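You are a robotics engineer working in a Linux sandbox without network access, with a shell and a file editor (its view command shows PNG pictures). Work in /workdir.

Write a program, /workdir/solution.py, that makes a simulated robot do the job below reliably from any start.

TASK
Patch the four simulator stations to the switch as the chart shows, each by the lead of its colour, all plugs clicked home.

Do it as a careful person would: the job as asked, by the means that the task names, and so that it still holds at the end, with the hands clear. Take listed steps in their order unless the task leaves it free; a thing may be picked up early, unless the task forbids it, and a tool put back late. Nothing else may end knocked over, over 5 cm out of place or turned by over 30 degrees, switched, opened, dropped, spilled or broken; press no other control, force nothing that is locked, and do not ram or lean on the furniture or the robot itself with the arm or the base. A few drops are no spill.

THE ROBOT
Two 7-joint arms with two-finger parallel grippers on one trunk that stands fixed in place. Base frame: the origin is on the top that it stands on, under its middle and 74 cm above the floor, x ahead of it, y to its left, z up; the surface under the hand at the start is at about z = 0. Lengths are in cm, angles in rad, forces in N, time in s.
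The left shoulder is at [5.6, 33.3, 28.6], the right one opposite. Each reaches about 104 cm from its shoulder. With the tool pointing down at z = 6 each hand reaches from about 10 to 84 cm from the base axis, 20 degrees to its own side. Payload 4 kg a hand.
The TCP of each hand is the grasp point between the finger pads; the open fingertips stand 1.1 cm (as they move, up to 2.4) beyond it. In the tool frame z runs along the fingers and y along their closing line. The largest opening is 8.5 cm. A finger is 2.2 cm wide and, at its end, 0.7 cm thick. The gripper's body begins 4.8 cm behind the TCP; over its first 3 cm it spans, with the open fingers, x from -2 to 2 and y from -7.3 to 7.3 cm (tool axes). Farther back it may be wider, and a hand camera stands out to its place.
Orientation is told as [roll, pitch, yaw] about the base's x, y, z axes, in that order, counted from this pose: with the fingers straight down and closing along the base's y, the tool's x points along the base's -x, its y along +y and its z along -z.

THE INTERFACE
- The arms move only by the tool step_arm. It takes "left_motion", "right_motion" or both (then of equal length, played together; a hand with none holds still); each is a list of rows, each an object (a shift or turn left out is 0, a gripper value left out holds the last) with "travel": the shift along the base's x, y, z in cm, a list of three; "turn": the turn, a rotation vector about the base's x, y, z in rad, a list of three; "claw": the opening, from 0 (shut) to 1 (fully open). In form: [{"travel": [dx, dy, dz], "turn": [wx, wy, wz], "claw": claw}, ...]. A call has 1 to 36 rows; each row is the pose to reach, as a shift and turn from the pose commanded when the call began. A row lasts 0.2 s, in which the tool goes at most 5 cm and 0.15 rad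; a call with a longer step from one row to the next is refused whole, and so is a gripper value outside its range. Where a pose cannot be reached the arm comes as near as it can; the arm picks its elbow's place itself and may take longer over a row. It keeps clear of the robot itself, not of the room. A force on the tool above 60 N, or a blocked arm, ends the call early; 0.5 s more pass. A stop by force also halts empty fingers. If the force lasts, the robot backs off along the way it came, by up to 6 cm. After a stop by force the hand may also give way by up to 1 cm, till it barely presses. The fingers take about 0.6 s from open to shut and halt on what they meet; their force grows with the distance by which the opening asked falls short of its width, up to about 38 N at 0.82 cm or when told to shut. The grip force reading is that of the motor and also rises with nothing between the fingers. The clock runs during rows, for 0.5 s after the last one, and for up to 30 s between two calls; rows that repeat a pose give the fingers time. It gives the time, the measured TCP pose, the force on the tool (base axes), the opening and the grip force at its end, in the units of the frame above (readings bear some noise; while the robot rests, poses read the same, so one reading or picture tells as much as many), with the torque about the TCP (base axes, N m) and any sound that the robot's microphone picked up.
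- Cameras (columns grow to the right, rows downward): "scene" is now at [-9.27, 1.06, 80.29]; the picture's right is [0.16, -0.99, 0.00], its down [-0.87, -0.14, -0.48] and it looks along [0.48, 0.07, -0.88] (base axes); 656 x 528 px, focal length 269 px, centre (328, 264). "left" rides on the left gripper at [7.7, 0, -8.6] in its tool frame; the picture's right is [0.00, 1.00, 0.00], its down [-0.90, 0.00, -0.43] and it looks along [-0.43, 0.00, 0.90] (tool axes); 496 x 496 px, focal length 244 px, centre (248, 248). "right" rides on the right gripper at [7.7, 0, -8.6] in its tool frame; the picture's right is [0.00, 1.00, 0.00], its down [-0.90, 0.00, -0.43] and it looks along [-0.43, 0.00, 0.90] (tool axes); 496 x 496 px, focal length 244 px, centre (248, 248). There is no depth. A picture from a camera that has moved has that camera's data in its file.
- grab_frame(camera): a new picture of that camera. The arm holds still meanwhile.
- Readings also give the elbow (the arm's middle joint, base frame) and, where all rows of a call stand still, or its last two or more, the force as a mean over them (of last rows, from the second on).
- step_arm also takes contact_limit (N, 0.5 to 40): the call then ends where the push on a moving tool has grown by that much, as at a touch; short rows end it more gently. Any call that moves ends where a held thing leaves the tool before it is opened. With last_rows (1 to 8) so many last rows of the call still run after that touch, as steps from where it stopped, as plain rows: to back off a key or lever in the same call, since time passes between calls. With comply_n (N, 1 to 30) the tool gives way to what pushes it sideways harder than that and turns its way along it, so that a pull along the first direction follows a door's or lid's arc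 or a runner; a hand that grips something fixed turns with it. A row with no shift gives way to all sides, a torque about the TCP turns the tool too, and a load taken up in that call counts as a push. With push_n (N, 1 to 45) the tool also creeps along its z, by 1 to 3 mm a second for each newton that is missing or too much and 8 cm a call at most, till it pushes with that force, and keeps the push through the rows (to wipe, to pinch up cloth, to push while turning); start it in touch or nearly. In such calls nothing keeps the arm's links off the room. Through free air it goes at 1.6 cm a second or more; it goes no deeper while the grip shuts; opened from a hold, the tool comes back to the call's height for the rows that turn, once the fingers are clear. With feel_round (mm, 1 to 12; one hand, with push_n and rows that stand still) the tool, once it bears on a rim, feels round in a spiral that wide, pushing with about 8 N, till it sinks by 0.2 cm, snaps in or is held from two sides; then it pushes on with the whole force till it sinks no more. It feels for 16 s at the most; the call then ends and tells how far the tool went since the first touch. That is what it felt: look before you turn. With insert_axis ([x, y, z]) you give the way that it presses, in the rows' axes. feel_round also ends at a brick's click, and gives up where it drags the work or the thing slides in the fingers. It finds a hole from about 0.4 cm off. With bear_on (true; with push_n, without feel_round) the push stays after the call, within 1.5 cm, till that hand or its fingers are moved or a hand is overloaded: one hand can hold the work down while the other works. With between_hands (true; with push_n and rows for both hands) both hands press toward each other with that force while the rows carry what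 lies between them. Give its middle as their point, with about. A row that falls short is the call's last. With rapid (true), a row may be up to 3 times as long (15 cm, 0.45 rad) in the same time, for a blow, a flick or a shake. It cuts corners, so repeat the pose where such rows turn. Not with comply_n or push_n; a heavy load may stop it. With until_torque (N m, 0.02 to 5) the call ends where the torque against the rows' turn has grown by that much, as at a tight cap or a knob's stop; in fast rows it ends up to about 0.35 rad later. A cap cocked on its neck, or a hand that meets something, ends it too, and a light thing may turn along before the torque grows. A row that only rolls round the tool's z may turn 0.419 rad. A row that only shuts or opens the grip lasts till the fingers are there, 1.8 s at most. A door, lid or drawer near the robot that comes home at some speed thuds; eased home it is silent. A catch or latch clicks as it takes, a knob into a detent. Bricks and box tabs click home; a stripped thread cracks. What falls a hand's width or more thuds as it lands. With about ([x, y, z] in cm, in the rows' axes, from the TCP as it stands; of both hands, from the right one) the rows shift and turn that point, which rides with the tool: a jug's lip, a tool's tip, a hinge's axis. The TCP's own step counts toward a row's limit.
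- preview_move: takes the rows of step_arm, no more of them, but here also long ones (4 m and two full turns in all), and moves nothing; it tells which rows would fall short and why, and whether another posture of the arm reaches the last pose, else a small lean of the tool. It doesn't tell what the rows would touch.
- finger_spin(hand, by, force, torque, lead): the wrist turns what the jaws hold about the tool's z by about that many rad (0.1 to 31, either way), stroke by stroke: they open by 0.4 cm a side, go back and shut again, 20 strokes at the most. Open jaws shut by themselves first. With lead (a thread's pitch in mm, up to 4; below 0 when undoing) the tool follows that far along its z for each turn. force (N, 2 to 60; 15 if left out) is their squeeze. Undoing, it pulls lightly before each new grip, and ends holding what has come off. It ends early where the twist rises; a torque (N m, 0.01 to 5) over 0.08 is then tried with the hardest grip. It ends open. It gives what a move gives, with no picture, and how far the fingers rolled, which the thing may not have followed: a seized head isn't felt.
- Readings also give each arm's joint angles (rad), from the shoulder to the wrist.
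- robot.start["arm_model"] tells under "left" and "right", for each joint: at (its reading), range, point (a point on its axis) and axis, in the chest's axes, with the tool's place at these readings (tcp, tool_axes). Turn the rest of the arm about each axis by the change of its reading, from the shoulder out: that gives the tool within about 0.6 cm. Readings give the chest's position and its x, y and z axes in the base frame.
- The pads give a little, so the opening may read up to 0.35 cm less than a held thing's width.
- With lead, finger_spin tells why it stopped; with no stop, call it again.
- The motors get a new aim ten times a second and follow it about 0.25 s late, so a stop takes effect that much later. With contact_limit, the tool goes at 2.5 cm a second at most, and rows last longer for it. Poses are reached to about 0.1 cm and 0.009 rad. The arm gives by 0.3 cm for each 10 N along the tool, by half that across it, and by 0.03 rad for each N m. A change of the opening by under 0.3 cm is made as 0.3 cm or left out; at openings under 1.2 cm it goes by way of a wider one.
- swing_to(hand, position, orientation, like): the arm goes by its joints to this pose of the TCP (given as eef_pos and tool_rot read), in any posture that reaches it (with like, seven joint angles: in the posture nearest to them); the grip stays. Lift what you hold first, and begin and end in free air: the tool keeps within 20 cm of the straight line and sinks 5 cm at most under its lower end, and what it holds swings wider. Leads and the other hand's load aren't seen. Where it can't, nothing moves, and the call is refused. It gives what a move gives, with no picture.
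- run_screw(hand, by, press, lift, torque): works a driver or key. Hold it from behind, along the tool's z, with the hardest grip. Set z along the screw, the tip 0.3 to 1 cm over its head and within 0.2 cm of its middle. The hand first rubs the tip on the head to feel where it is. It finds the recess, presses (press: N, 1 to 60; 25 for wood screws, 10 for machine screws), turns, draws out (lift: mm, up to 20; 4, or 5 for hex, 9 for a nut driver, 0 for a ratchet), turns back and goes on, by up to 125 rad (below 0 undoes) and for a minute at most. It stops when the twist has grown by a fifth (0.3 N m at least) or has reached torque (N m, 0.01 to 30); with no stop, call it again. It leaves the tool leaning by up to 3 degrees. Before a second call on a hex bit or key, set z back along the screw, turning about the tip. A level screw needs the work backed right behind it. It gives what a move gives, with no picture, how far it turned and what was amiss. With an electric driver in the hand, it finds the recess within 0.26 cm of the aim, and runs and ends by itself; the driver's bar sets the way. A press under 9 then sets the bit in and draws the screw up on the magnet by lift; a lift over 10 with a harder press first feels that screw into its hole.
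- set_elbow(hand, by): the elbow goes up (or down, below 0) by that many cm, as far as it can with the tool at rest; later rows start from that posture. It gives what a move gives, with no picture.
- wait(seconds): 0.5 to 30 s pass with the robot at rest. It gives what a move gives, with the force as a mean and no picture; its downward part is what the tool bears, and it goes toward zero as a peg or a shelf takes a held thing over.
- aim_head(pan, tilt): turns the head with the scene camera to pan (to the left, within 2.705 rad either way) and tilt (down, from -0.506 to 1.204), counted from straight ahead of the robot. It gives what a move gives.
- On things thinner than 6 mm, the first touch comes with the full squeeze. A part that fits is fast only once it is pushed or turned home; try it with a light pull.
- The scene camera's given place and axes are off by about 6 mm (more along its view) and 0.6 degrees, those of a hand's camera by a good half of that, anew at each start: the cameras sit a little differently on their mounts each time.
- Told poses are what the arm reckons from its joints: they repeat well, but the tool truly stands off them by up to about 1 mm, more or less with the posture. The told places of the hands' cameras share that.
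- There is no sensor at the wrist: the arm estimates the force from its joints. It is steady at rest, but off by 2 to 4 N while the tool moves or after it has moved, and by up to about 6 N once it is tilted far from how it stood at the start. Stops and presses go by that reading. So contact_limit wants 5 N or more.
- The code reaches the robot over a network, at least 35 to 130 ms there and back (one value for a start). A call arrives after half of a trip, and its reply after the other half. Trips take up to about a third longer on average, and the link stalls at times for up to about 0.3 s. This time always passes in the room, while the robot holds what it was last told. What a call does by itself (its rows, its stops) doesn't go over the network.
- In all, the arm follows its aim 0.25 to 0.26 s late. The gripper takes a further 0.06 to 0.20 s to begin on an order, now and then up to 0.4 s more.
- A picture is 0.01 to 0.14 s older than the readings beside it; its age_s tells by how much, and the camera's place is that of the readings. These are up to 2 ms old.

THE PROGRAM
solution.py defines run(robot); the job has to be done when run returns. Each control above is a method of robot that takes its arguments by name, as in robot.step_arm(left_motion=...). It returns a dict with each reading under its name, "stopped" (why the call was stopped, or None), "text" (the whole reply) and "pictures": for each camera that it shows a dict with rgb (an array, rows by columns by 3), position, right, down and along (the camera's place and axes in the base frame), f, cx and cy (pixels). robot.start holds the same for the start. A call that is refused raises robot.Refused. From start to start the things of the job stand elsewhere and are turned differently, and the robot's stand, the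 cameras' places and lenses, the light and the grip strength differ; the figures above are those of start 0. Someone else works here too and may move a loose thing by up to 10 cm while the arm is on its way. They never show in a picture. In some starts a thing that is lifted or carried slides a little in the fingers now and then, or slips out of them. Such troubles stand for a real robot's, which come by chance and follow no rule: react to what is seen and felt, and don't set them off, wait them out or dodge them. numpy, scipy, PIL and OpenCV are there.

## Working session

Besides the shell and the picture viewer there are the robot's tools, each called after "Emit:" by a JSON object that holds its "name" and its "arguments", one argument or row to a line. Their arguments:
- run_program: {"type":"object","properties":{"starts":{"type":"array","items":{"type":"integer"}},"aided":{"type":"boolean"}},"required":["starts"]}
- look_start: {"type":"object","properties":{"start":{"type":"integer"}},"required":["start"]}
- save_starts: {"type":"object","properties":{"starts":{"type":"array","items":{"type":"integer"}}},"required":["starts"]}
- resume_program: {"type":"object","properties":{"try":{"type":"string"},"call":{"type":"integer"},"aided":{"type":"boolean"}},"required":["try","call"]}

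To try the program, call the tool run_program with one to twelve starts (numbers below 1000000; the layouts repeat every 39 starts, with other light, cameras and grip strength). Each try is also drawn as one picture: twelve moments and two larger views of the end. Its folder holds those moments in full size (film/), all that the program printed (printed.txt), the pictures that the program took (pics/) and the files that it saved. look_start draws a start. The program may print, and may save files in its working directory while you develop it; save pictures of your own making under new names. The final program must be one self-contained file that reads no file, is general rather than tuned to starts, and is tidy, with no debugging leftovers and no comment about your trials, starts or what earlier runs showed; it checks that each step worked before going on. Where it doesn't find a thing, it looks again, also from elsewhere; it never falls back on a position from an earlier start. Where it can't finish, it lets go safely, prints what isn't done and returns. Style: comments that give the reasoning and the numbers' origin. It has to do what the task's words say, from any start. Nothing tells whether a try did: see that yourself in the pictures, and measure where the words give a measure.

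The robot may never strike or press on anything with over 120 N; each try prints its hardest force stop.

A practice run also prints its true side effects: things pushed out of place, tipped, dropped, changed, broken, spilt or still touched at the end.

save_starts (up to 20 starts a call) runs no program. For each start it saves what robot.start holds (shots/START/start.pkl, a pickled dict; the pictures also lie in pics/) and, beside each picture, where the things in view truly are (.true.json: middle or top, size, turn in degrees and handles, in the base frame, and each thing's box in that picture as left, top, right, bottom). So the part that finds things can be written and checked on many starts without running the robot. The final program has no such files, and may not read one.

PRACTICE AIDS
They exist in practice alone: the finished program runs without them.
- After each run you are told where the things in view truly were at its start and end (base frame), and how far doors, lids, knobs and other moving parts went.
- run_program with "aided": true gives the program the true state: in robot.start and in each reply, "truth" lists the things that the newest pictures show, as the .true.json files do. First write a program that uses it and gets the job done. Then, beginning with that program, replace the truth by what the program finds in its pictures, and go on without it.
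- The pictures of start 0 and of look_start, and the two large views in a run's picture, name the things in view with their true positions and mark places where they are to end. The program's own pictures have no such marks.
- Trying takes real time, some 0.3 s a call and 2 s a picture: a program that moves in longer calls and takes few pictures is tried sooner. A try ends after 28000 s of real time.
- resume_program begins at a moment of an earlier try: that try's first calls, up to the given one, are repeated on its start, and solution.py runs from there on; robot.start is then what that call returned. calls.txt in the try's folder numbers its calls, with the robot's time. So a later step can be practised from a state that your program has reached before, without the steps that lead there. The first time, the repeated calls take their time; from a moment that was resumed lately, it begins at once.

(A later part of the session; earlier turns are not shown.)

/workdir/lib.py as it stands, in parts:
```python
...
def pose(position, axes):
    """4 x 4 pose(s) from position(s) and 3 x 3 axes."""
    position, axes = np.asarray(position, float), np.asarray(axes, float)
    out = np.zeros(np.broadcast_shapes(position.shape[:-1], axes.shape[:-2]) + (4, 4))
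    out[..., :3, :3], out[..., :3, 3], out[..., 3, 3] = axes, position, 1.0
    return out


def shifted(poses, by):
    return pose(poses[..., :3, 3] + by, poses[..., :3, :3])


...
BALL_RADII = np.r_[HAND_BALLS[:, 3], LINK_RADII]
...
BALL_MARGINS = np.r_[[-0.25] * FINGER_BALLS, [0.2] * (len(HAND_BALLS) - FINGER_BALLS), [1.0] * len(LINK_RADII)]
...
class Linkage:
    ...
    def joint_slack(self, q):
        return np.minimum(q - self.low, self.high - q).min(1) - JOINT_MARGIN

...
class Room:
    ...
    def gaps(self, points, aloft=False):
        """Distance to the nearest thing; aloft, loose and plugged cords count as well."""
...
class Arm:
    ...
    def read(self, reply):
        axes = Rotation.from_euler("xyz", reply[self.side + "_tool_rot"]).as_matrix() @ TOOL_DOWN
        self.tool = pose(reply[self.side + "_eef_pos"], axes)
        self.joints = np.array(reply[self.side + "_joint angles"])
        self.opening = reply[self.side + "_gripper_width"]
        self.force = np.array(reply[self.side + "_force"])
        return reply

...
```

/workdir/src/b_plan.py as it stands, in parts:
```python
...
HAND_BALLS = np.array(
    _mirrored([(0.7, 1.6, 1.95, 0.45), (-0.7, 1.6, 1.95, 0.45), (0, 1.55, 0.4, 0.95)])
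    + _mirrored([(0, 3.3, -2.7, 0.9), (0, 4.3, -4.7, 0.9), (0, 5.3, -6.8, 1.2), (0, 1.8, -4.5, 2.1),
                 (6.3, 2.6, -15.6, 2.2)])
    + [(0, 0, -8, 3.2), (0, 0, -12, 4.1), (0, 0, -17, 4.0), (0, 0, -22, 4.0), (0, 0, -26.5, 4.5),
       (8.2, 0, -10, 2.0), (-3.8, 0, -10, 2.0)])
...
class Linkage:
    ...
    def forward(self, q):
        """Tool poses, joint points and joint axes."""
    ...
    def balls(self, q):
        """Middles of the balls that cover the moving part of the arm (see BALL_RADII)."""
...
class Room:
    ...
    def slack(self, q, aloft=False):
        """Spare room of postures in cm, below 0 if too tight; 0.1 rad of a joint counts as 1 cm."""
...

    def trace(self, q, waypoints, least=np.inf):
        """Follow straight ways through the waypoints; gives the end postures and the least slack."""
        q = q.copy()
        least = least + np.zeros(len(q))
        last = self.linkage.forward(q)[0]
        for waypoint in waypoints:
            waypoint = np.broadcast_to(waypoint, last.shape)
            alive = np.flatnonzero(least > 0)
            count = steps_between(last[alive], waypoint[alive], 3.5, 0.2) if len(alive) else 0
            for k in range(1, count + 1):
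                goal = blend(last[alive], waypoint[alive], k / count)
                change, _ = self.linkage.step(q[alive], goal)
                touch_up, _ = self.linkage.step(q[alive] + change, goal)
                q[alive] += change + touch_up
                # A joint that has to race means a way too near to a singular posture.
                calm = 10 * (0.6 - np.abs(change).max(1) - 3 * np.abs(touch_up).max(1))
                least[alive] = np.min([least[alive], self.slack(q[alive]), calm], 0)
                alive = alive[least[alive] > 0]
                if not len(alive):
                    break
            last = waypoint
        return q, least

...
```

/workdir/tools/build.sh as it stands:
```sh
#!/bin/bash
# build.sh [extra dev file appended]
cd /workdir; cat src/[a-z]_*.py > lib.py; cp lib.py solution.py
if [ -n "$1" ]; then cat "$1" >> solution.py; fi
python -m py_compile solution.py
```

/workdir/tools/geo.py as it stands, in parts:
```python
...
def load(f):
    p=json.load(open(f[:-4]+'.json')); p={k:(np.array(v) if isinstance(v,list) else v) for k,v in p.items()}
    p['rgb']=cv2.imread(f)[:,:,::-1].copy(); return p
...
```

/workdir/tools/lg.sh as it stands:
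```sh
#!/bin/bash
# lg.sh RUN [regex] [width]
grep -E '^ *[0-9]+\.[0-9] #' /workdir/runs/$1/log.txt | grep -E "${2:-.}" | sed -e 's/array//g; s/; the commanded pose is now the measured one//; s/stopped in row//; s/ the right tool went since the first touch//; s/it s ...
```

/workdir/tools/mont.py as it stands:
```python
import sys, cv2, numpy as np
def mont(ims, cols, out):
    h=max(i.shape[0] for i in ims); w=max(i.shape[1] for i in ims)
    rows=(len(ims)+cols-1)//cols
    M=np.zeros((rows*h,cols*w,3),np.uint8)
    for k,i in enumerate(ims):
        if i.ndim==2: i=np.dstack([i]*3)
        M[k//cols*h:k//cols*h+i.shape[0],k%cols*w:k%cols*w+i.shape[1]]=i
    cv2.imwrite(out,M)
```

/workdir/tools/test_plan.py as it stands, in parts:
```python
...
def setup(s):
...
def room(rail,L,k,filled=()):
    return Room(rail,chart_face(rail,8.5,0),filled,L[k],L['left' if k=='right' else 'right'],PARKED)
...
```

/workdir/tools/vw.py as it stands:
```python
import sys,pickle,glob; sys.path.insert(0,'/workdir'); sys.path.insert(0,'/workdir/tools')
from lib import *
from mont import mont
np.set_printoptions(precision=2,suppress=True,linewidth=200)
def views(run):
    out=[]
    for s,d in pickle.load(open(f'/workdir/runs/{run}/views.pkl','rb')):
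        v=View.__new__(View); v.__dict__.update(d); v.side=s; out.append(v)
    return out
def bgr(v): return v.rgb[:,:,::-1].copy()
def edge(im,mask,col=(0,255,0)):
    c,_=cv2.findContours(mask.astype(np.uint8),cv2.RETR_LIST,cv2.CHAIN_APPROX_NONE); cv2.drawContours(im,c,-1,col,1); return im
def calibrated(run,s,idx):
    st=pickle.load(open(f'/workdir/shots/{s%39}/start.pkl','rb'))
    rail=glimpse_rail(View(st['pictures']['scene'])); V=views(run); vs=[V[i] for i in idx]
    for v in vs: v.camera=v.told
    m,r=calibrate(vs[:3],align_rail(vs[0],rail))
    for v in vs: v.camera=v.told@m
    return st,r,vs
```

```bash
cd /workdir; ls runs/016_start0 runs/016_start0/film; tools/lg.sh 016_start2 . 230 | head -120; cat tools/x_head.py tools/x1.py tools/sv.py
```

```text
runs/016_start0:
calls.txt
film
film.png
joints.pkl
log.txt
pics
printed.txt
solution.py
views.pkl

runs/016_start0/film:
00_0s.png
01_24s.png
02_62s.png
03_87s.png
04_116s.png
05_169s.png
06_215s.png
07_307s.png
08_390s.png
09_495s.png
10_690s.png
11_735s.png
 20.4 #11 v3 survey left [36.64 11.12] (1.0s)
 25.1 #15 v5 study_chart {'green': (4, 7), 'red': (2, 5), 'yellow': (0, 6), 'purple': (1, 8)}
 45.5 #25 v8 survey right [36.6 10.99]
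 50.4 #29 v10 look_for red right ['[26.06 12.56 0.66] nose[ 0.11 -0.99 -0. ] roll0', '[28.48 15.98 0.67] nose[-0.14 -0.99 -0. ] roll0'] T[(([26.2, 11.9, 0.7]), -175, 90, 1.3), (([28.5, 15.3, 0.7]), 171, 90, 1.3)] (2.9s)
 50.4 #29 v10 way_to_port right plug[28. 16.] port 2 lean 70 roll 0.00 cost 7.2 [-1. -0.] way[-1.43 0. ]
 63.7 #34 v11 look_again [28.51 15.97 0.65] nose[-0.14 -0.99 -0. ] roll-0 mis 0.16
 67.3 #36 v12 look_again [28.51 15.97 0.65] nose[-0.15 -0.99 -0. ] roll-0 mis 0.16
 70.6 #38 v12 grip w 1.41 tip[ 0.05 -0. 0.14] lean69.5 (1.2s)
 70.6 #39 v12 onward_route port 2 seat[-1. -0.] run 4.0 way[-1.41 0. ]
 74.7 #41 v13 check_hold tip[-0.03 0.06 0.14] lean69.5 mis 0.07 at [28.38 15.32 9.04] T[(([28.4, 15.4, 9.1]), 171, 90, 9.7)]
 79.8 #43 v14 check_hold tip[0.1 0.04 0.14] lean69.4 mis 0.07 at [32.58 17.73 8.61] T[(([32.6, 17.7, 8.5]), 90, 1, 10.4)]
 86.7 #45 v14 step_arm FEEL 5 (right hand): sank ['the right tool went since the first touch: [-0.22, 0.04, -1.28]', 'heard: snap'] ['F[-1.1 -1.1 3.3] at[34.09 17.81 7.76] w1.41']
 86.7 #45 v14 SEAT est [-0.02 0.02 -0.05]
 86.7 #45 v14 push_home DONE red 2
 102.1 #53 v16 look_for red right ['[24.41 12.3 0.7 ] nose[ 0.04 -1. 0. ] roll90'] T[(([24.5, 11.6, 0.7]), -157, 90, 1.4)] (1.3s)
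 102.1 #53 v16 way_to_port right plug[24. 12.] port 5 lean -54 roll 0.00 cost 7.6 [ 0. -1.] way[-0.04 0. ] (1.8s)
 117.3 #59 v17 look_again [24.37 12.31 0.73] nose[ 0.04 -1. 0. ] roll90 mis 0.12
 120.9 #61 v18 look_again [24.35 12.31 0.74] nose[ 0.03 -1. 0.01] roll90 mis 0.14
 124.2 #63 v18 grip w 1.28 tip[-0.09 0. 0.41] lean53.9 (1.3s)
 124.2 #64 v18 onward_route port 5 seat[ 0. -1.] run 4.0 way[-0.03 0. ]
 128.2 #66 v19 check_hold tip[0.06 0.02 0.41] lean54.2 mis 0.15 at [24.36 11.77 9.11] T[(([24.4, 11.6, 9.1]), -7, 90, 9.8)]
 135.0 #68 v20 check_hold tip[0.18 0.03 0.41] lean54.6 mis 0.17 at [32.57 3.81 8.46] T[(([32.6, 3.8, 8.1]), 90, 0, 10.0)]
 142.1 #70 v20 step_arm FEEL 5 (right hand): sank ['the right tool went since the first touch: [0.02, -0.09, -1.53]', 'heard: snap'] ['F[-0.4 -1.4 1.6] at[36.67 1.29 8.31] w1.32']
 142.1 #70 v20 SEAT est [0.01 0.04 0.09]
 142.1 #70 v20 push_home DONE red 5
 155.6 #78 v22 look_for yellow right ['[24.41 2.42 0.66] nose[0.53 0.85 0. ] roll-0', '[27.99 0.22 0.66] nose[0.53 0.85 0. ] roll-0'] T[(([24.8, 3. , 0.7]), -32, 90, 1.3), (([28.4, 0.8, 0.7]), -32, 90, 1.3)] (1.8s)
 155.6 #78 v22 way_to_port left plug[28. 0.] port 6 lean 38 roll -0.00 cost 9.5 [-1. 0.] way[2.13 0. ] (2.5s)
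 177.8 #87 v24 look_for yellow left ['[24.39 2.53 0.66] nose[0.53 0.85 0. ] roll-0', '[27.97 0.29 0.66] nose[0.54 0.84 0. ] roll0'] T[(([24.8, 3. , 0.7]), -32, 90, 1.3), (([28.4, 0.8, 0.7]), -32, 90, 1.3)] (1.5s)
 177.8 #87 v24 way_to_port left plug[28. 0.] port 6 lean 46 roll 0.00 cost 6.0 [-1. 0.] way[-4.14 0. ] (2.3s)
 193.0 #91 v24 PREVIEW left hand would fall short: row 6, 7, 8, 9, 10 (row 6: the arm would meet the robot's body; short by 0.2 cm and 1.972 rad; another posture of the arm reaches the last pose)
 193.0 #91 v24 SETBACK in grip : the left arm can't follow the route for the yellow plug mis 0.11
 208.7 #98 v26 look_for yellow left ['[24.35 2.54 0.66] nose[0.52 0.85 0. ] roll0', '[27.94 0.31 0.66] nose[0.53 0.85 0. ] roll-0'] T[(([24.8, 3. , 0.7]), -32, 90, 1.3), (([28.4, 0.8, 0.7]), -32, 90, 1.3)] (1.7s)
 208.7 #98 v26 way_to_port left plug[28. 0.] port 6 lean -48 roll -0.00 cost 6.4 [-1. 0.] way[2.13 0. ] (2.3s)
 215.9 #102 v27 look_again [27.88 0.31 0.69] nose[0.53 0.85 0.01] roll-0 mis 0.12
 219.7 #104 v28 look_again [27.89 0.31 0.67] nose[0.53 0.85 0.01] roll-0 mis 0.13
 223.0 #106 v28 grip w 1.43 tip[0.07 0. 0.39] lean48.0 (1.2s)
 223.0 #107 v28 onward_route port 6 seat[-1. 0.] run 4.0 way[2.12 0. ]
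 227.1 #109 v29 check_hold tip[ 0.11 -0.11 0.39] lean48.4 mis 0.16 at [28.14 0.84 9.06] T[(([28.3, 0.9, 9.1]), -30, 91, 9.8)]
 233.7 #112 v30 check_hold tip[ 0.15 -0.08 0.41] lean48.6 mis 0.22 at [32.58 -1.63 8.49] T[(([32.5, -1.6, 8.3]), 89, 1, 10.1)]
 241.4 #114 v30 step_arm FEEL 5 (left hand): sank ['the left tool went since the first touch: [-0.05, -0.2, -1.87]', 'heard: snap'] ['F[-1.1 -2.1 2.9] at[34.36 -1.78 8.46] w1.41']
 241.4 #114 v30 SEAT est [ 0.18 -0.18 -0.02]
 241.4 #114 v30 push_home DONE yellow 6
 256.7 #120 v32 look_for yellow left ['[24.92 2.85 0.66] nose[-0.24 0.97 0. ] roll-0'] T[(([24.8, 3.4, 0.7]), 14, 90, 1.3)] (1.2s)
 256.7 #120 v32 way_to_port left plug[25. 3.] port 0 lean 30 roll -0.00 cost 9.2 [ 1. -0.] way[-1.82 0. ] (2.2s)
 271.6 #124 v33 look_again [24.93 2.84 0.65] nose[-0.24 0.97 0. ] roll0 mis 0.11
 275.1 #126 v34 look_again [24.94 2.84 0.65] nose[-0.24 0.97 0. ] roll0 mis 0.11
 277.9 #128 v34 grip w 1.41 tip[ 0.34 -0. 0.71] lean30.1
 277.9 #129 v34 onward_route port 0 seat[ 1. -0.] run 4.0 way[-1.82 0. ]
 282.0 #131 v35 check_hold tip[ 0.3 -0.02 0.71] lean30.1 mis 0.10 at [24.75 3.48 9.09] T[(([24.8, 3.4, 9.1]), 14, 90, 9.8)]
 293.4 #134 v36 check_hold tip[0.45 0. 0.7 ] lean30.1 mis 0.12 at [32.67 24.72 8.55] T[(([32.7, 24.7, 8.5]), -90, 1, 10.3)]
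 299.8 #136 v36 step_arm FEEL 5 (left hand): sank ['the left tool went since the first touch: [0.2, 0.03, -0.94]', 'heard: snap'] ['F[-0.3 0. 3.3] at[38.76 24.7 9.1 ] w1.41']
 299.8 #136 v36 SEAT est [ 0.08 -0.07 0.15]
 299.8 #136 v36 push_home DONE yellow 0
 313.9 #144 v38 look_for green left ['[14.64 14.21 0.7 ] nose[-0.74 -0.68 -0. ] roll90', '[18.9 11.15 0.7 ] nose[-0.54 -0.84 -0. ] roll90'] T[(([14.2, 13.5, 0.7]), -165, 90, 1.4), (([18.6, 10.4, 0.7]), 111, 90, 1.4)] (3.0s)
 313.9 #144 v38 way_to_port left plug[19. 11.] port 4 lean 30 roll -0.00 cost 7.3 [-0. -1.] way[0.56 0.7 ] (7.6s)
 330.9 #149 v39 look_again [18.86 11.04 0.74] nose[-0.53 -0.85 -0. ] roll90 mis 0.14
 334.6 #151 v40 look_again [18.85 11.02 0.75] nose[-0.53 -0.85 0. ] roll90 mis 0.15
 337.8 #153 v40 grip w 1.32 tip[ 0.26 -0. 0.66] lean30.0 (1.3s)
 337.8 #154 v40 onward_route port 4 seat[-0. -1.] run 4.0 way[0.55 0.7 ]
 341.8 #156 v41 check_hold tip[0.19 0.11 0.67] lean30.0 mis 0.07 at [18.38 10.45 9.1 ] T[(([18.5, 10.4, 9.1]), -21, 90, 9.8)]
 348.0 #158 v42 check_hold tip[0.3 0.13 0.68] lean30.0 mis 0.09 at [32.64 11.16 8.5 ] T[(([32.7, 11.1, 8.5]), -90, 1, 10.3)]
 354.1 #160 v42 step_arm FEEL 5 (left hand): sank ['the left tool went since the first touch: [0.03, -0.11, -1.03]', 'heard: snap'] ['F[-0.1 -0.5 2. ] at[36.78 9.04 9.17] w1.28']
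 354.1 #160 v42 SEAT est [-0.03 -0.14 0.03]
 354.1 #160 v42 push_home DONE green 4
 365.6 #167 v44 look_for green left ['[12.51 14.2 0.64] nose[-0.82 -0.57 0. ] roll-0'] T[(([12. , 13.6, 0.7]), 126, 90, 1.3)]
 365.6 #167 v44 way_to_port left plug[13. 14.] port 7 lean 38 roll -0.00 cost 4.5 [-1. 0.] way[-0.61 0. ] (1.0s)
 370.6 #170 v45 look_again [12.5 14.13 0.68] nose[-0.82 -0.58 -0. ] roll-0 mis 0.15
 374.3 #172 v46 look_again [12.47 14.11 0.68] nose[-0.82 -0.58 0. ] roll-0 mis 0.14
 377.4 #174 v46 grip w 1.41 tip[ 0.15 -0. 0.6 ] lean38.1 (1.3s)
 377.4 #175 v46 onward_route port 7 seat[-1. 0.] run 4.0 way[-0.62 0. ]
 381.4 #177 v47 check_hold tip[0.05 0.07 0.61] lean38.2 mis 0.07 at [11.78 13.75 9.09] T[(([11.9, 13.7, 9.1]), 126, 90, 9.8)]
 393.3 #179 v48 check_hold tip[0.17 0.09 0.61] lean38.2 mis 0.10 at [32.58 -7.34 8.52] T[(([32.5, -7.5, 8.5]), 89, 1, 10.3)]
 399.8 #181 v48 step_arm FEEL 5 (left hand): sank ['the left tool went since the first touch: [-0.22, -0.07, -1.34]', 'heard: snap'] ['F[ 0.5 -0.6 2.3] at[34.38 -7.44 8.66] w1.41']
 399.8 #181 v48 SEAT est [ 0.14 -0.03 -0.14]
 399.8 #181 v48 push_home DONE green 7
 411.5 #188 v50 look_for purple left ['[18.8 -3.82 0.71] nose[ 0.04 1. -0. ] roll90', '[53.88 1.6 12.17] nose[ 0.28 -0.96 -0.08] roll-17'] T[(([14.8, -3.2, 0.7]), -1, 90, 1.3), (([19. , -3.3, 0.7]), -1, 90, 1.3)] (1.6s)
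 411.5 #188 v50 way_to_port left plug[19. -4.] port 8 lean -54 roll 0.01 cost 10.5 [0. 1.] way[0.03 0. ] (1.5s)
 418.7 #192 v51 look_again [18.81 -3.84 0.66] nose[0.03 1. 0. ] roll90 mis 0.09
 422.4 #194 v52 look_again [18.82 -3.83 0.63] nose[0.03 1. 0.01] roll-0 mis 0.10
 425.7 #196 v52 grip w 1.41 tip[-0.02 0. 0.36] lean54.0 (1.5s)
 425.7 #196 v52 SETBACK in onward_route : as it is held, the purple plug can't reach a port mis 0.10
 439.4 #203 v54 look_for purple left ['[18.6 -3.74 0.65] nose[ 0. 1. -0.] roll0', '[14.61 -3.64 0.7 ] nose[ 0.01 1. -0. ] roll90'] T[(([14.8, -3.2, 0.7]), -1, 90, 1.3), (([18.8, -3.2, 0.7]), -1, 90, 1.3)] (2.7s)
 439.4 #203 v54 way_to_port left plug[19. -4.] port 8 lean 62 roll 0.00 cost 3.0 [-1. 0.] way[1.57 0. ]
 448.5 #207 v55 look_again [18.68 -3.8 0.72] nose[ 0.01 1. -0. ] roll1 mis 0.16
 452.0 #209 v56 look_again [18.7 -3.84 0.73] nose[ 0.02 1. -0. ] roll1 mis 0.19
 455.4 #211 v56 grip w 1.41 tip[-0.04 -0. 0.21] lean62.0 (1.3s)
 455.4 #212 v56 onward_route port 8 seat[-1. 0.] run 4.0 way[1.59 0. ]
 459.3 #214 v57 check_hold tip[-0.03 -0.02 0.21] lean62.1 mis 0.07 at [18.7 -3.22 9.15] T[(([18.7, -3.3, 9.1]), -1, 90, 9.7)]
 465.9 #216 v58 check_hold tip[0.12 0.12 0.22] lean62.1 mis 0.09 at [ 32.51 -12.72 8.48] T[(([ 32.6, -12.8, 8.4]), 90, 0, 10.2)]
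 472.6 #218 v58 step_arm FEEL 5 (left hand): sank ['the left tool went since the first touch: [-0.23, -0.05, -1.38]', 'heard: snap'] ['F[-0.3 -1.3 3.6] at[ 34.1 -13.02 8.03] w1.41']
 472.6 #218 v58 SEAT est [ 0.01 0.02 -0.02]
 472.6 #218 v58 push_home DONE purple 8
 484.9 #225 v60 look_for purple left ['[15.32 -3.64 0.7 ] nose[-0.63 0.77 -0. ] roll90'] T[(([14.9, -3.2, 0.7]), 40, 90, 1.3)]
 484.9 #225 v60 way_to_port left plug[15. -4.] port 1 lean -54 roll -0.00 cost 6.6 [-0. -1.] way[2.45 0. ] (1.6s)
 492.5 #228 v61 look_again [15.27 -3.73 0.7 ] nose[-0.64 0.77 -0. ] roll-1 mis 0.18
 496.1 #230 v62 look_again [15.25 -3.75 0.69] nose[-0.64 0.77 0. ] roll-1 mis 0.22
 499.2 #232 v62 grip w 1.41 tip[-0.08 0. 0.32] lean54.1 (1.2s)
 499.2 #232 v62 SETBACK in onward_route : as it is held, the purple plug can't reach a port mis 0.22
 509.2 #238 v64 look_for purple left ['[15.44 -3.8 0.65] nose[-0.66 0.75 -0. ] roll-0'] T[(([15. , -3.4, 0.7]), 42, 90, 1.3)]
 509.2 #238 v64 way_to_port right plug[15. -4.] port 1 lean 38 roll -0.00 cost 7.6 [-1. -0.] way[0.85 0. ] (1.0s)
 528.3 #246 v66 look_for purple right ['[15.43 -3.95 0.65] nose[-0.67 0.75 -0. ] roll-0'] T[(([15. , -3.4, 0.7]), 42, 90, 1.3)] (1.6s)
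 528.3 #246 v66 way_to_port right plug[15. -4.] port 1 lean 38 roll -0.00 cost 4.9 [-1. -0.] way[0.84 0. ]
 535.0 #250 v67 look_again [15.41 -3.9 0.65] nose[-0.67 0.74 0. ] roll-0 mis 0.12
 538.7 #252 v68 look_again [15.36 -3.89 0.67] nose[-0.67 0.74 0. ] roll-0 mis 0.12
 542.1 #254 v68 grip w 1.41 tip[ 0.22 -0. 0.58] lean38.0 (1.4s)
 542.1 #255 v68 onward_route port 1 seat[-1. -0.] run 4.0 way[0.84 0. ]
 546.2 #257 v69 check_hold tip[ 0.13 -0.04 0.58] lean38.0 mis 0.11 at [14.79 -3.48 9.04] T[(([14.9, -3.5, 9.1]), 42, 93, 9.8)]
 558.9 #259 v70 check_hold tip[ 0.26 -0.01 0.58] lean38.0 mis 0.07 at [32.59 21.35 8.65] T[(([32.5, 21.4, 8.7]), 90, 3, 10.6)]
 568.9 #261 v70 step_arm FEEL 5 (right hand): sank ['the right tool went since the first touch: [-0.02, 0.04, -1.61]', 'heard: snap'] ['F[-0.6 -1.4 1.4] at[34.45 21.18 8.72] w1.41']
 568.9 #261 v70 SEAT est [ 0.11 -0.01 -0.09]
 568.9 #261 v70 push_home DONE purple 1
 587.5 #268 v70 END filled [0, 1, 2, 4, 5, 6, 7, 8] setbacks 3

import pickle
np.set_printoptions(precision=2,suppress=True,linewidth=200)
class Lab:
    def __init__(s,robot,side):
        s.robot,s.side,s.arm,s.LOG=robot,side,Arm(robot,side),[]
    def show(s,tag,r):
        a=s.arm; print(tag,'w',a.opening,'F',a.force,(r['stopped'] or '')[20:60],a.tool[:3,3],[l[-28:] for l in r['text'].split('\n') if 'heard' in l or 'first touch' in l]); return r
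    def pic(s,n=1):
        a=s.arm; r=s.robot.grab_frame(camera=s.side); v=View(r['pictures'][s.side],np.eye(4),a.tool,a.opening)
        s.LOG.append((s.side, dict(rgb=v.rgb, told=v.told, camera=v.camera, focal=v.focal, centre=v.centre, tool=v.tool, opening=v.opening)))
        T=sorted([t for t in r.get('truth',[]) if 'plug' in t['name']],key=lambda t:np.linalg.norm(t['centre']-a.tool[:3,3]))
        print('   T',[(t['name'][:3],t['centre'],t['yaw'],t['tilt']) for t in T[:n]]); pickle.dump(s.LOG,open('views.pkl','wb')); return v
    def step(s,tag,d,**k): return s.show(tag,s.arm.play([{'travel':list(np.array(d,float))}]*2,**k))

import pickle
np.set_printoptions(precision=2,suppress=True,linewidth=200)
class Lab:
    def __init__(s,robot,side):
        s.robot,s.side,s.arm,s.LOG=robot,side,Arm(robot,side),[]
    def show(s,tag,r):
        a=s.arm; print(tag,'w',a.opening,'F',a.force,(r['stopped'] or '')[20:60],a.tool[:3,3],[l[-28:] for l in r['text'].split('\n') if 'heard' in l or 'first touch' in l]); return r
    def pic(s,n=1):
        a=s.arm; r=s.robot.grab_frame(camera=s.side); v=View(r['pictures'][s.side],np.eye(4),a.tool,a.opening)
        s.LOG.append((s.side, dict(rgb=v.rgb, told=v.told, camera=v.camera, focal=v.focal, centre=v.centre, tool=v.tool, opening=v.opening)))
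        T=sorted([t for t in r.get('truth',[]) if 'plug' in t['name']],key=lambda t:np.linalg.norm(t['centre']-a.tool[:3,3]))
        print('   T',[(t['name'][:3],t['centre'],t['yaw'],t['tilt']) for t in T[:n]]); pickle.dump(s.LOG,open('views.pkl','wb')); return v
    def step(s,tag,d,**k): return s.show(tag,s.arm.play([{'travel':list(np.array(d,float))}]*2,**k))
def run(robot):
    L=Lab(robot,'right'); arm=L.arm; L.pic()
    seat=plug_pose([36.67,3.8,SEATED_HEIGHT],-Z,-X); lean=np.radians(46)
    G=grip_pose(lean); corner=G[:3,3]+2.4*G[:3,2]+1.1*G[:3,0]
    high=pose((seat@shifted(G,np.array([-1.2-.35-.35,0,0])-corner))[:3,3],arm.tool[:3,:3])
    arm.set_opening(2.4); L.pic(); arm.move([high],pace=.3); L.pic()
    L.show('shut',arm.play([{'claw':0}])); L.pic()
    for k in range(10):
        r=L.step('down',[0,0,-.2])
        if 'snap' in r['text'] or arm.force[2]>40: break
    L.pic()
    arm.set_opening(2.4); arm.move([pose((seat@G)[:3,3],arm.tool[:3,:3])],pace=.3); L.show('shut',arm.play([{'claw':0}]))
    for k in range(12):
        r=L.step('up',[0,0,.1])
        if 'pop' in r['text'] or arm.force[2]<-35: break
    L.pic()
# sv.py RUN 'idx list (1-based as in the log: vN = picture N)' cols scale [crop x0,y0,x1,y1]
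from vw import *
ims=[]
cols=int(sys.argv[2]); k=float(sys.argv[3]); crop=eval(sys.argv[4]) if len(sys.argv)>4 else (0,0,496,496)
for item in sys.argv[1].split(';'):
    run,idx=item.split(':'); V=views(run)
    for i in eval('['+idx+']'):
        im=bgr(V[i-1 if i>0 else i])[crop[1]:crop[3],crop[0]:crop[2]]
        im=cv2.resize(im,None,fx=k,fy=k,interpolation=cv2.INTER_AREA if k<1 else cv2.INTER_CUBIC); cv2.putText(im,f'{run[9:]}:{i}',(3,14),0,.5,(0,0,255),2); ims.append(im)
mont(ims,cols,'/workdir/v/a.png')
```

View /workdir/start0/pics/000_scene.png

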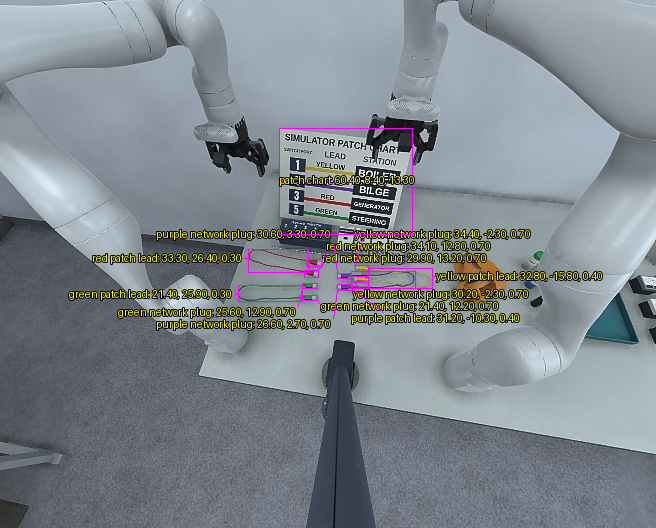

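View /workdir/runs/016_start2/film.png

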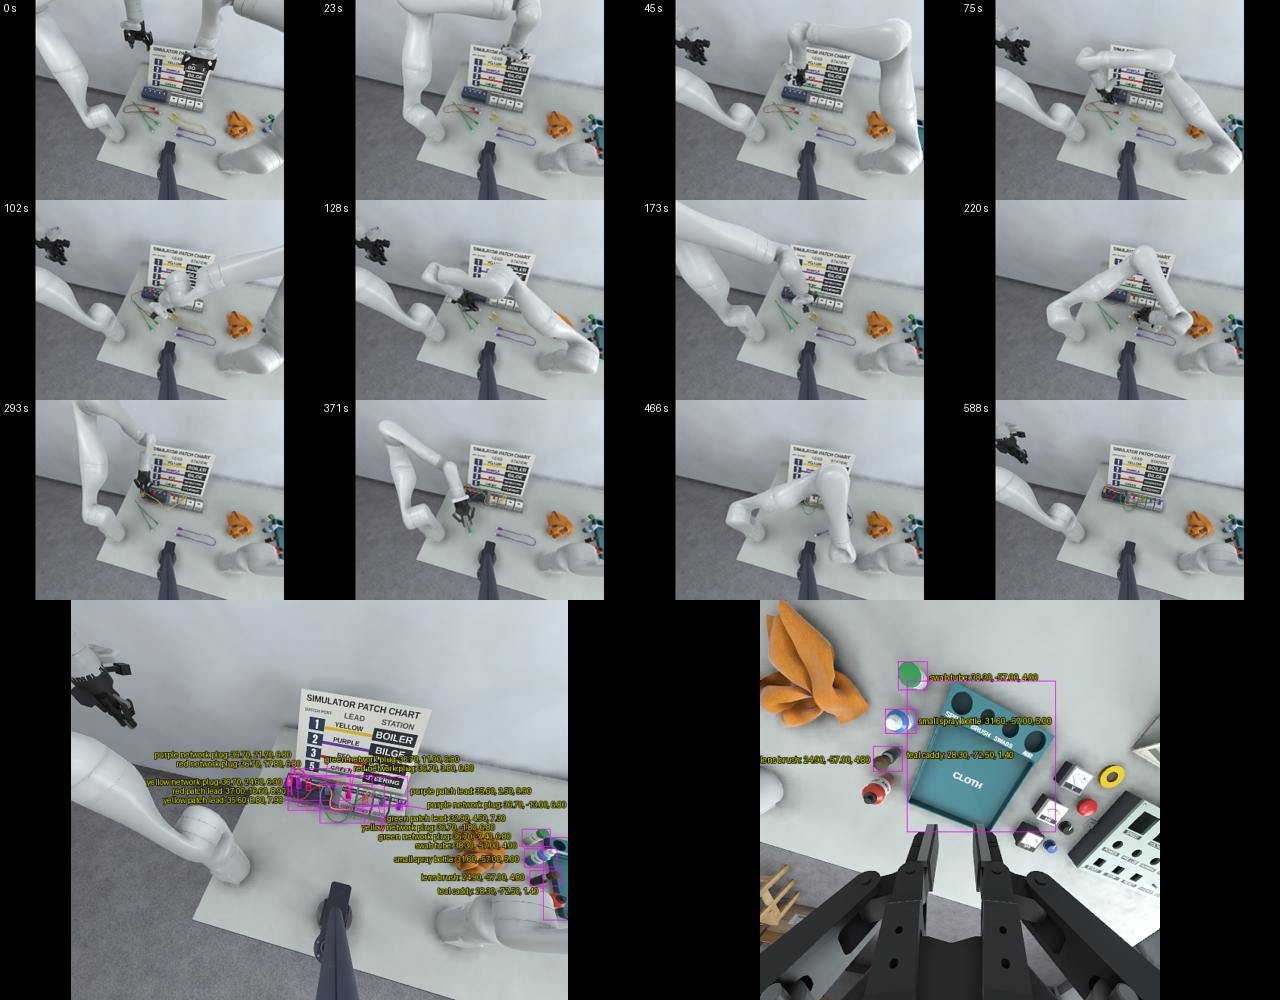

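```bash
cd /workdir; cat tools/vw.py; cat tools/test_plan.py | head -60; tail -5 runs/016_start2/printed.txt; ls runs/016_start2/pics | tail -3
```

```text
import sys,pickle,glob; sys.path.insert(0,'/workdir'); sys.path.insert(0,'/workdir/tools')
from lib import *
from mont import mont
np.set_printoptions(precision=2,suppress=True,linewidth=200)
def views(run):
    out=[]
    for s,d in pickle.load(open(f'/workdir/runs/{run}/views.pkl','rb')):
        v=View.__new__(View); v.__dict__.update(d); v.side=s; out.append(v)
    return out
def bgr(v): return v.rgb[:,:,::-1].copy()
def edge(im,mask,col=(0,255,0)):
    c,_=cv2.findContours(mask.astype(np.uint8),cv2.RETR_LIST,cv2.CHAIN_APPROX_NONE); cv2.drawContours(im,c,-1,col,1); return im
def calibrated(run,s,idx):
    st=pickle.load(open(f'/workdir/shots/{s%39}/start.pkl','rb'))
    rail=glimpse_rail(View(st['pictures']['scene'])); V=views(run); vs=[V[i] for i in idx]
    for v in vs: v.camera=v.told
    m,r=calibrate(vs[:3],align_rail(vs[0],rail))
    for v in vs: v.camera=v.told@m
    return st,r,vs
import sys,pickle,json,time; sys.path.insert(0,'/workdir')
import lib
from lib import *
rough=pickle.load(open('/workdir/rough.pkl','rb')); rough[31]=(42,52.8)
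WANT={'yellow':(0,6),'purple':(1,8),'red':(2,5),'green':(4,7)}
def setup(s):
    st=pickle.load(open(f'/workdir/shots/{s}/start.pkl','rb'))
    T=json.load(open(f'/workdir/shots/{s}/pics/000_scene.true.json'))['things']
    row=min([31.7,36.7,41.7],key=lambda v:abs(v-rough[s][0])); yc=rough[s][1]
    rail=pose([row,yc-6.8,0],np.eye(3))
    L={k:Linkage(st['arm_model'][k],np.array(st['chest position'])) for k in('left','right')}
    plugs=[]
    for t in T:
        if 'plug' in t['name']:
            a=np.radians(t['yaw']+90); n=np.array([np.cos(a),np.sin(a),0])
            c=np.array(t['centre'])-.65*n; c[2]=.65
            plugs.append((t['name'].split()[0],plug_pose(c,n,Z)))
    return st,rail,L,plugs
def room(rail,L,k,filled=()):
    return Room(rail,chart_face(rail,8.5,0),filled,L[k],L['left' if k=='right' else 'right'],PARKED)
if __name__=='__main__':
  for s in eval(sys.argv[1]):
    st,rail,L,plugs=setup(s); print('start',s,rail[:2,3].round(1))
    for col,P in plugs[::2]:
        line=f'  {col:7s}{np.round(P[:2,3])} {np.degrees(np.arctan2(P[1,0],P[0,0])):.0f}'
        for k in L:
            pl=RoutePlanner(room(rail,L,k),np.array(st[k+'_joint angles']),None,None)
            ok=[];d={p:[] for p in WANT[col]}
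            for frame,lean,ch in pl.lifts(P,np.radians([24,30,38,46,54,62,70])):
                ok.append(round(np.degrees(lean)))
                for p in d:
                    if pl.dock(ch,lean,seat_poses(rail,p,True)): d[p].append(ok[-1])
            line+=f' | {k[0]} pick>={min(ok,default=None)} {d}'
        print(line,flush=True)
 587.5 #268 v70 END filled [0, 1, 2, 4, 5, 6, 7, 8] setbacks 3
300_right.png
303_right.json
303_right.png
```

```bash
cd /workdir; python - <<'E'
import re
p='src/b_plan.py'; s=open(p).read()
s=s.replace('''    def trace(self, q, waypoints, least=np.inf):
        """Follow straight ways through the waypoints; gives the end postures and the least slack."""
''','''    def trace(self, q, waypoints, least=np.inf, grace=0.0):
        """Follow straight ways through the waypoints; gives the end postures and the least slack (plus grace)."""
''').replace("self.slack(q[alive]), calm], 0)","self.slack(q[alive]) + grace, calm], 0)")
open(p,'w').write(s)
E
tools/build.sh; cat > tools/t22.py <<'E'
from vw import *
from test_plan import setup, room
import re
for s in (0,1,2,3,13,18):
    run=f'016_start{s}'; JL={n:j for n,_,j in pickle.load(open(f'/workdir/runs/{run}/joints.pkl','rb'))}
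    st,rail,L,_=setup(s); filled=[]
    for l in open(f'/workdir/runs/{run}/log.txt'):
        m=re.search(r'survey (\w+) \[ *(\S+) +(\S+) *\]',l)
        if m: rail=pose([float(m[2]),float(m[3]),0],np.eye(3))
        m=re.search(r'FEEL|\((left|right) hand\)',l)
        if m and m[1]: side=m[1]
        m=re.search(r'#(\d+) .*DONE (\w+) (\d)',l)
        if m:
            filled.append(int(m[3])); q=np.array(JL[int(m[1])+2][side])[None]
            R=room(rail,L,side,filled); T=L[side].forward(q)[0][0]; s0=R.slack(q)[0]; g=max(0,.15-s0)
            out=[]
            for r,dy in ((0,0),(.3,0),(0,.5),(0,-.5)):
                out.append(max([0]+[f for f in range(2,17,2) if R.trace(q,[shifted(T,f*np.array([-1,dy,r]))],grace=g)[1][0]>0]))
            pts=L[side].balls(q)[0,:len(HAND_BALLS)]; low=pts[:,2]-HAND_BALLS[:,3]<22
            print(s,m[2],m[3],side,'z',T[:3,2],'x',T[:3,0],'slack %.1f'%s0,out,'front %.1f'%((pts[low,0]+HAND_BALLS[low,3]).max()-rail[0,3]))
E
cd tools; python t22.py
```

```text
0 red 2 right z [ 0.98 -0.02 -0.19] x [-0.19  0.   -0.98] slack 1.1 [2, 2, 2, 2] front -4.7
0 red 5 left z [-0.04  0.71 -0.7 ] x [ 0.01 -0.7  -0.71] slack 0.3 [16, 16, 16, 8] front 7.0
0 yellow 6 left z [ 0.9  -0.01 -0.43] x [0.43 0.02 0.9 ] slack -1.0 [0, 0, 0, 2] front -4.0
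0 yellow 0 right z [-0.02  0.71 -0.7 ] x [ 0.01 -0.7  -0.71] slack 5.9 [16, 16, 16, 16] front 6.8
0 green 4 right z [ 0.94 -0.01 -0.33] x [-0.33  0.   -0.94] slack 0.9 [6, 6, 6, 4] front -4.2
0 green 7 right z [-0.    0.83 -0.56] x [ 0.01 -0.56 -0.83] slack 3.1 [8, 8, 8, 10] front 6.4
0 purple 1 right z [ 0.74 -0.03 -0.67] x [-0.67  0.02 -0.74] slack 0.5 [0, 0, 0, 16] front -3.2
0 purple 8 left z [ 0.   -0.73 -0.68] x [ 0.01  0.68 -0.73] slack 4.3 [16, 16, 12, 16] front 6.4
1 red 2 left z [-0.48  0.01 -0.88] x [ 0.88  0.   -0.48] slack 2.9 [16, 16, 16, 16] front 19.3
1 red 5 left z [ 0.48  0.02 -0.88] x [-0.88  0.   -0.48] slack 0.5 [2, 4, 0, 16] front -2.0
1 yellow 6 right z [ 0.86 -0.02 -0.52] x [-0.52  0.02 -0.86] slack 4.0 [10, 10, 16, 4] front -3.7
1 yellow 0 right z [-0.02  0.71 -0.7 ] x [-0.01 -0.7  -0.71] slack 9.3 [16, 16, 16, 16] front 6.9
1 green 7 left z [ 0.83  0.01 -0.56] x [-0.56 -0.   -0.83] slack 1.4 [4, 4, 6, 4] front -3.7
1 green 4 right z [ 0.98 -0.02 -0.18] x [-0.18  0.02 -0.98] slack -0.3 [0, 0, 0, 0] front -4.1
2 red 2 right z [ 0.98 -0.02 -0.2 ] x [-0.2  -0.   -0.98] slack 2.0 [8, 10, 8, 10] front -4.3
2 red 5 right z [-0.    0.9  -0.43] x [-0.01  0.43  0.9 ] slack 1.5 [4, 4, 4, 4] front 6.6
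2 yellow 6 left z [ 0.85 -0.   -0.53] x [0.53 0.   0.85] slack -1.0 [0, 0, 0, 0] front -3.6
2 yellow 0 left z [-0.55 -0.03 -0.83] x [ 0.84 -0.02 -0.55] slack -1.2 [16, 16, 16, 16] front 20.7
2 green 4 left z [-0.02  0.53 -0.85] x [ 0.02 -0.85 -0.53] slack 3.2 [16, 16, 16, 16] front 6.8
2 green 7 left z [ 0.73  0.01 -0.68] x [-0.68 -0.01 -0.73] slack 4.6 [8, 8, 4, 16] front -3.2
2 purple 8 left z [ 0.95  0.01 -0.32] x [-0.32 -0.   -0.95] slack 2.7 [14, 14, 6, 14] front -4.3
2 purple 1 right z [ 0.71  0.   -0.71] x [-0.71  0.   -0.71] slack 0.4 [2, 16, 0, 14] front -3.1
3 red 5 right z [ 0.77  0.02 -0.64] x [-0.64 -0.02 -0.77] slack 2.4 [2, 2, 2, 2] front -3.5
3 red 2 right z [ 0.93 -0.03 -0.37] x [-0.37  0.01 -0.93] slack 2.8 [14, 16, 10, 12] front -4.2
3 yellow 6 left z [ 0.9   0.02 -0.44] x [-0.44 -0.02 -0.9 ] slack -2.8 [0, 0, 0, 0] front -4.0
3 purple 8 left z [ 0.9  -0.   -0.44] x [0.44 0.01 0.9 ] slack 1.8 [8, 6, 4, 10] front -4.0
3 purple 1 right z [ 0.74 -0.03 -0.68] x [-0.68  0.01 -0.74] slack -1.3 [0, 0, 0, 0] front -3.2
3 yellow 0 right z [-0.02  0.53 -0.85] x [-0.01 -0.85 -0.53] slack 7.3 [16, 16, 16, 16] front 6.8
3 green 4 right z [ 0.9  -0.03 -0.44] x [-0.44  0.01 -0.9 ] slack 4.4 [10, 8, 14, 4] front -3.9
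3 green 7 left z [ 0.89  0.   -0.45] x [-0.45 -0.   -0.89] slack 0.5 [0, 0, 0, 2] front -4.0
13 red 2 right z [ 0.98 -0.02 -0.18] x [-0.18  0.01 -0.98] slack 1.6 [2, 2, 0, 2] front -4.5
13 red 5 left z [-0.02  0.82 -0.57] x [ 0.01 -0.57 -0.82] slack 0.9 [16, 16, 16, 12] front 6.8
13 yellow 6 left z [ 0.73 -0.02 -0.68] x [-0.68 -0.01 -0.73] slack 0.0 [0, 0, 0, 0] front -3.1
13 yellow 0 left z [ 0.01  0.81 -0.58] x [ 0.03 -0.58 -0.81] slack -0.2 [16, 16, 16, 16] front 6.5
13 green 4 right z [ 0.98 -0.   -0.18] x [-0.18  0.01 -0.98] slack 1.9 [4, 4, 4, 4] front -4.6
13 green 7 right z [ 0.01 -0.74 -0.67] x [ 0.03  0.67 -0.74] slack 1.3 [14, 16, 12, 16] front 6.4
13 purple 1 right z [ 0.56 -0.02 -0.83] x [-0.83  0.   -0.56] slack -0.8 [0, 0, 0, 0] front -2.3
18 red 2 right z [ 0.95 -0.02 -0.3 ] x [ 0.3  -0.01  0.95] slack 3.6 [6, 6, 6, 6] front -4.3
18 red 5 left z [-0.01  0.82 -0.57] x [ 0.02 -0.57 -0.82] slack -0.5 [16, 16, 16, 2] front 6.6
18 yellow 6 left z [ 0.81  0.   -0.58] x [-0.58 -0.01 -0.81] slack 0.1 [0, 0, 0, 0] front -3.7
18 yellow 0 left z [-0.01 -0.86 -0.51] x [-0.01  0.51 -0.86] slack 4.2 [16, 16, 16, 10] front 6.6
18 green 4 right z [ 0.9  -0.02 -0.44] x [-0.44  0.01 -0.9 ] slack 1.5 [8, 8, 12, 4] front -4.1
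18 purple 8 left z [ 0.9   0.01 -0.44] x [0.44 0.01 0.9 ] slack 1.9 [8, 8, 4, 10] front -4.0
18 purple 1 right z [ 0.74 -0.02 -0.67] x [-0.67  0.01 -0.74] slack -1.0 [0, 16, 0, 16] front -3.2
18 green 7 left z [ 0.83  0.01 -0.56] x [-0.56 -0.01 -0.83] slack 2.8 [4, 4, 2, 14] front -3.7
```

```bash
cd /workdir; cat > tools/t23.py <<'E'
from vw import *
from test_plan import setup, room
import re,lib
def why(R,q):
    L=R.linkage; P=L.balls(q)[0]; g=R.gaps(P)-BALL_RADII-BALL_MARGINS; i=g.argmin()
    d=np.linalg.norm(P[i]-R.robot[:,:3],axis=1)-R.robot[:,3]; j=d.argmin()
    rb=d[j]-BALL_RADII[i]-BALL_MARGINS[i]
    what=('mast' if j<len(R.MAST) else 'column' if j<len(R.MAST)+5 else 'other')+str(j) if abs(rb-g[i])<1e-3 else 'env'
    return 'ball%d(%d) %s %.1f at %s joint %.2f'%(i,i-len(HAND_BALLS),what,g[i],P[i].round(),L.joint_slack(q)[0])
for s in (0,1,2,3,13,18):
    run=f'016_start{s}'; JL={n:j for n,_,j in pickle.load(open(f'/workdir/runs/{run}/joints.pkl','rb'))}
    st,rail,L,_=setup(s); filled=[]
    for l in open(f'/workdir/runs/{run}/log.txt'):
        m=re.search(r'survey (\w+) \[ *(\S+) +(\S+) *\]',l)
        if m: rail=pose([float(m[2]),float(m[3]),0],np.eye(3))
        m=re.search(r'FEEL|\((left|right) hand\)',l)
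        if m and m[1]: side=m[1]
        m=re.search(r'#(\d+) .*DONE (\w+) (\d)',l)
        if m:
            R=room(rail,L,side,filled); n=int(m[1])
            qs=[np.array(JL[n+k][side])[None] for k in (-3,-1,0,2)]
            if R.slack(qs[-1])[0]<0: print(s,m[2],m[3],side,[round(R.slack(q)[0],1) for q in qs],why(R,qs[-1]),qs[1][0],qs[3][0])
            filled.append(int(m[3]))
E
cd tools; python t23.py
```

```text
0 yellow 6 left [np.float64(0.4), np.float64(0.2), np.float64(-1.2), np.float64(-1.0)] ball23(0) mast4 1.5 at [ 7. -1. 24.] joint -0.10 [ 1.14  0.78 -0.27  2.19  1.73  1.1  -2.93] [ 0.99  1.11 -0.78  2.18  1.74  1.8  -3.06]
1 green 4 right [np.float64(0.8), np.float64(1.6), np.float64(-0.4), np.float64(-0.3)] ball28(5) mast8 -0.3 at [ 3. -1. 39.] joint 0.62 [1.56 1.11 0.13 1.49 1.38 1.14 0.58] [1.68 1.25 0.16 1.41 1.34 1.32 0.5 ]
2 yellow 6 left [np.float64(1.1), np.float64(1.7), np.float64(-0.8), np.float64(-1.0)] ball23(0) mast5 -1.0 at [ 4. -2. 27.] joint -0.04 [ 1.19  0.71 -0.32  2.18  1.53  1.04 -2.78] [ 1.4   0.83 -0.31  2.19  1.49  1.25 -3.  ]
2 yellow 0 left [np.float64(6.1), np.float64(4.4), np.float64(-0.9), np.float64(-1.2)] ball21(-2) env -1.2 at [54. 25. 17.] joint 0.51 [-0.02  0.73 -0.28  1.68  0.06  1.26 -0.27] [-0.03  0.79 -0.28  1.51  0.04  1.43 -0.24]
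3 yellow 6 left [np.float64(0.7), np.float64(2.5), np.float64(0.5), np.float64(-2.8)] ball23(0) mast5 -2.8 at [ 2. -3. 24.] joint 0.29 [ 0.99  0.9  -0.69  2.18  1.64  1.45  0.24] [ 1.23  1.02 -0.62  2.14  1.54  1.64  0.05]
3 purple 1 right [np.float64(1.4), np.float64(3.2), np.float64(-0.7), np.float64(-1.3)] ball23(0) column20 -1.3 at [ 8. 22. 33.] joint 0.97 [1.53 0.87 0.24 1.44 0.65 0.85 1.32] [1.72 0.92 0.34 1.46 0.74 0.92 1.11]
13 yellow 0 left [np.float64(2.6), np.float64(3.4), np.float64(-0.7), np.float64(-0.2)] ball21(-2) env -0.2 at [32. 11. 10.] joint 0.51 [ 0.65  0.7  -0.26  2.09  0.7   1.2   0.12] [ 0.77  0.82 -0.24  1.92  0.63  1.39  0.09]
13 purple 1 right [np.float64(0.6), np.float64(0.9), np.float64(-2.3), np.float64(-0.8)] ball23(0) column20 -0.8 at [10. 27. 38.] joint 0.40 [ 1.14  1.02 -0.65  1.17  1.12  1.32  1.17] [ 1.12  1.1  -0.92  1.18  1.36  1.54  1.03]
18 red 5 left [np.float64(2.9), np.float64(2.7), np.float64(-0.9), np.float64(-0.5)] ball21(-2) env 1.6 at [ 37. -15.  10.] joint -0.05 [ 1.05  1.02 -0.03  1.17  0.4   1.68  0.39] [1.1  1.23 0.01 0.79 0.41 1.99 0.45]
18 purple 1 right [np.float64(1.5), np.float64(3.3), np.float64(-0.5), np.float64(-1.0)] ball23(0) column20 -1.0 at [ 8. 22. 33.] joint 0.40 [ 0.95  1.07 -0.9   1.42  1.48  1.45  0.95] [ 1.12  1.07 -0.8   1.45  1.51  1.54  0.78]
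```

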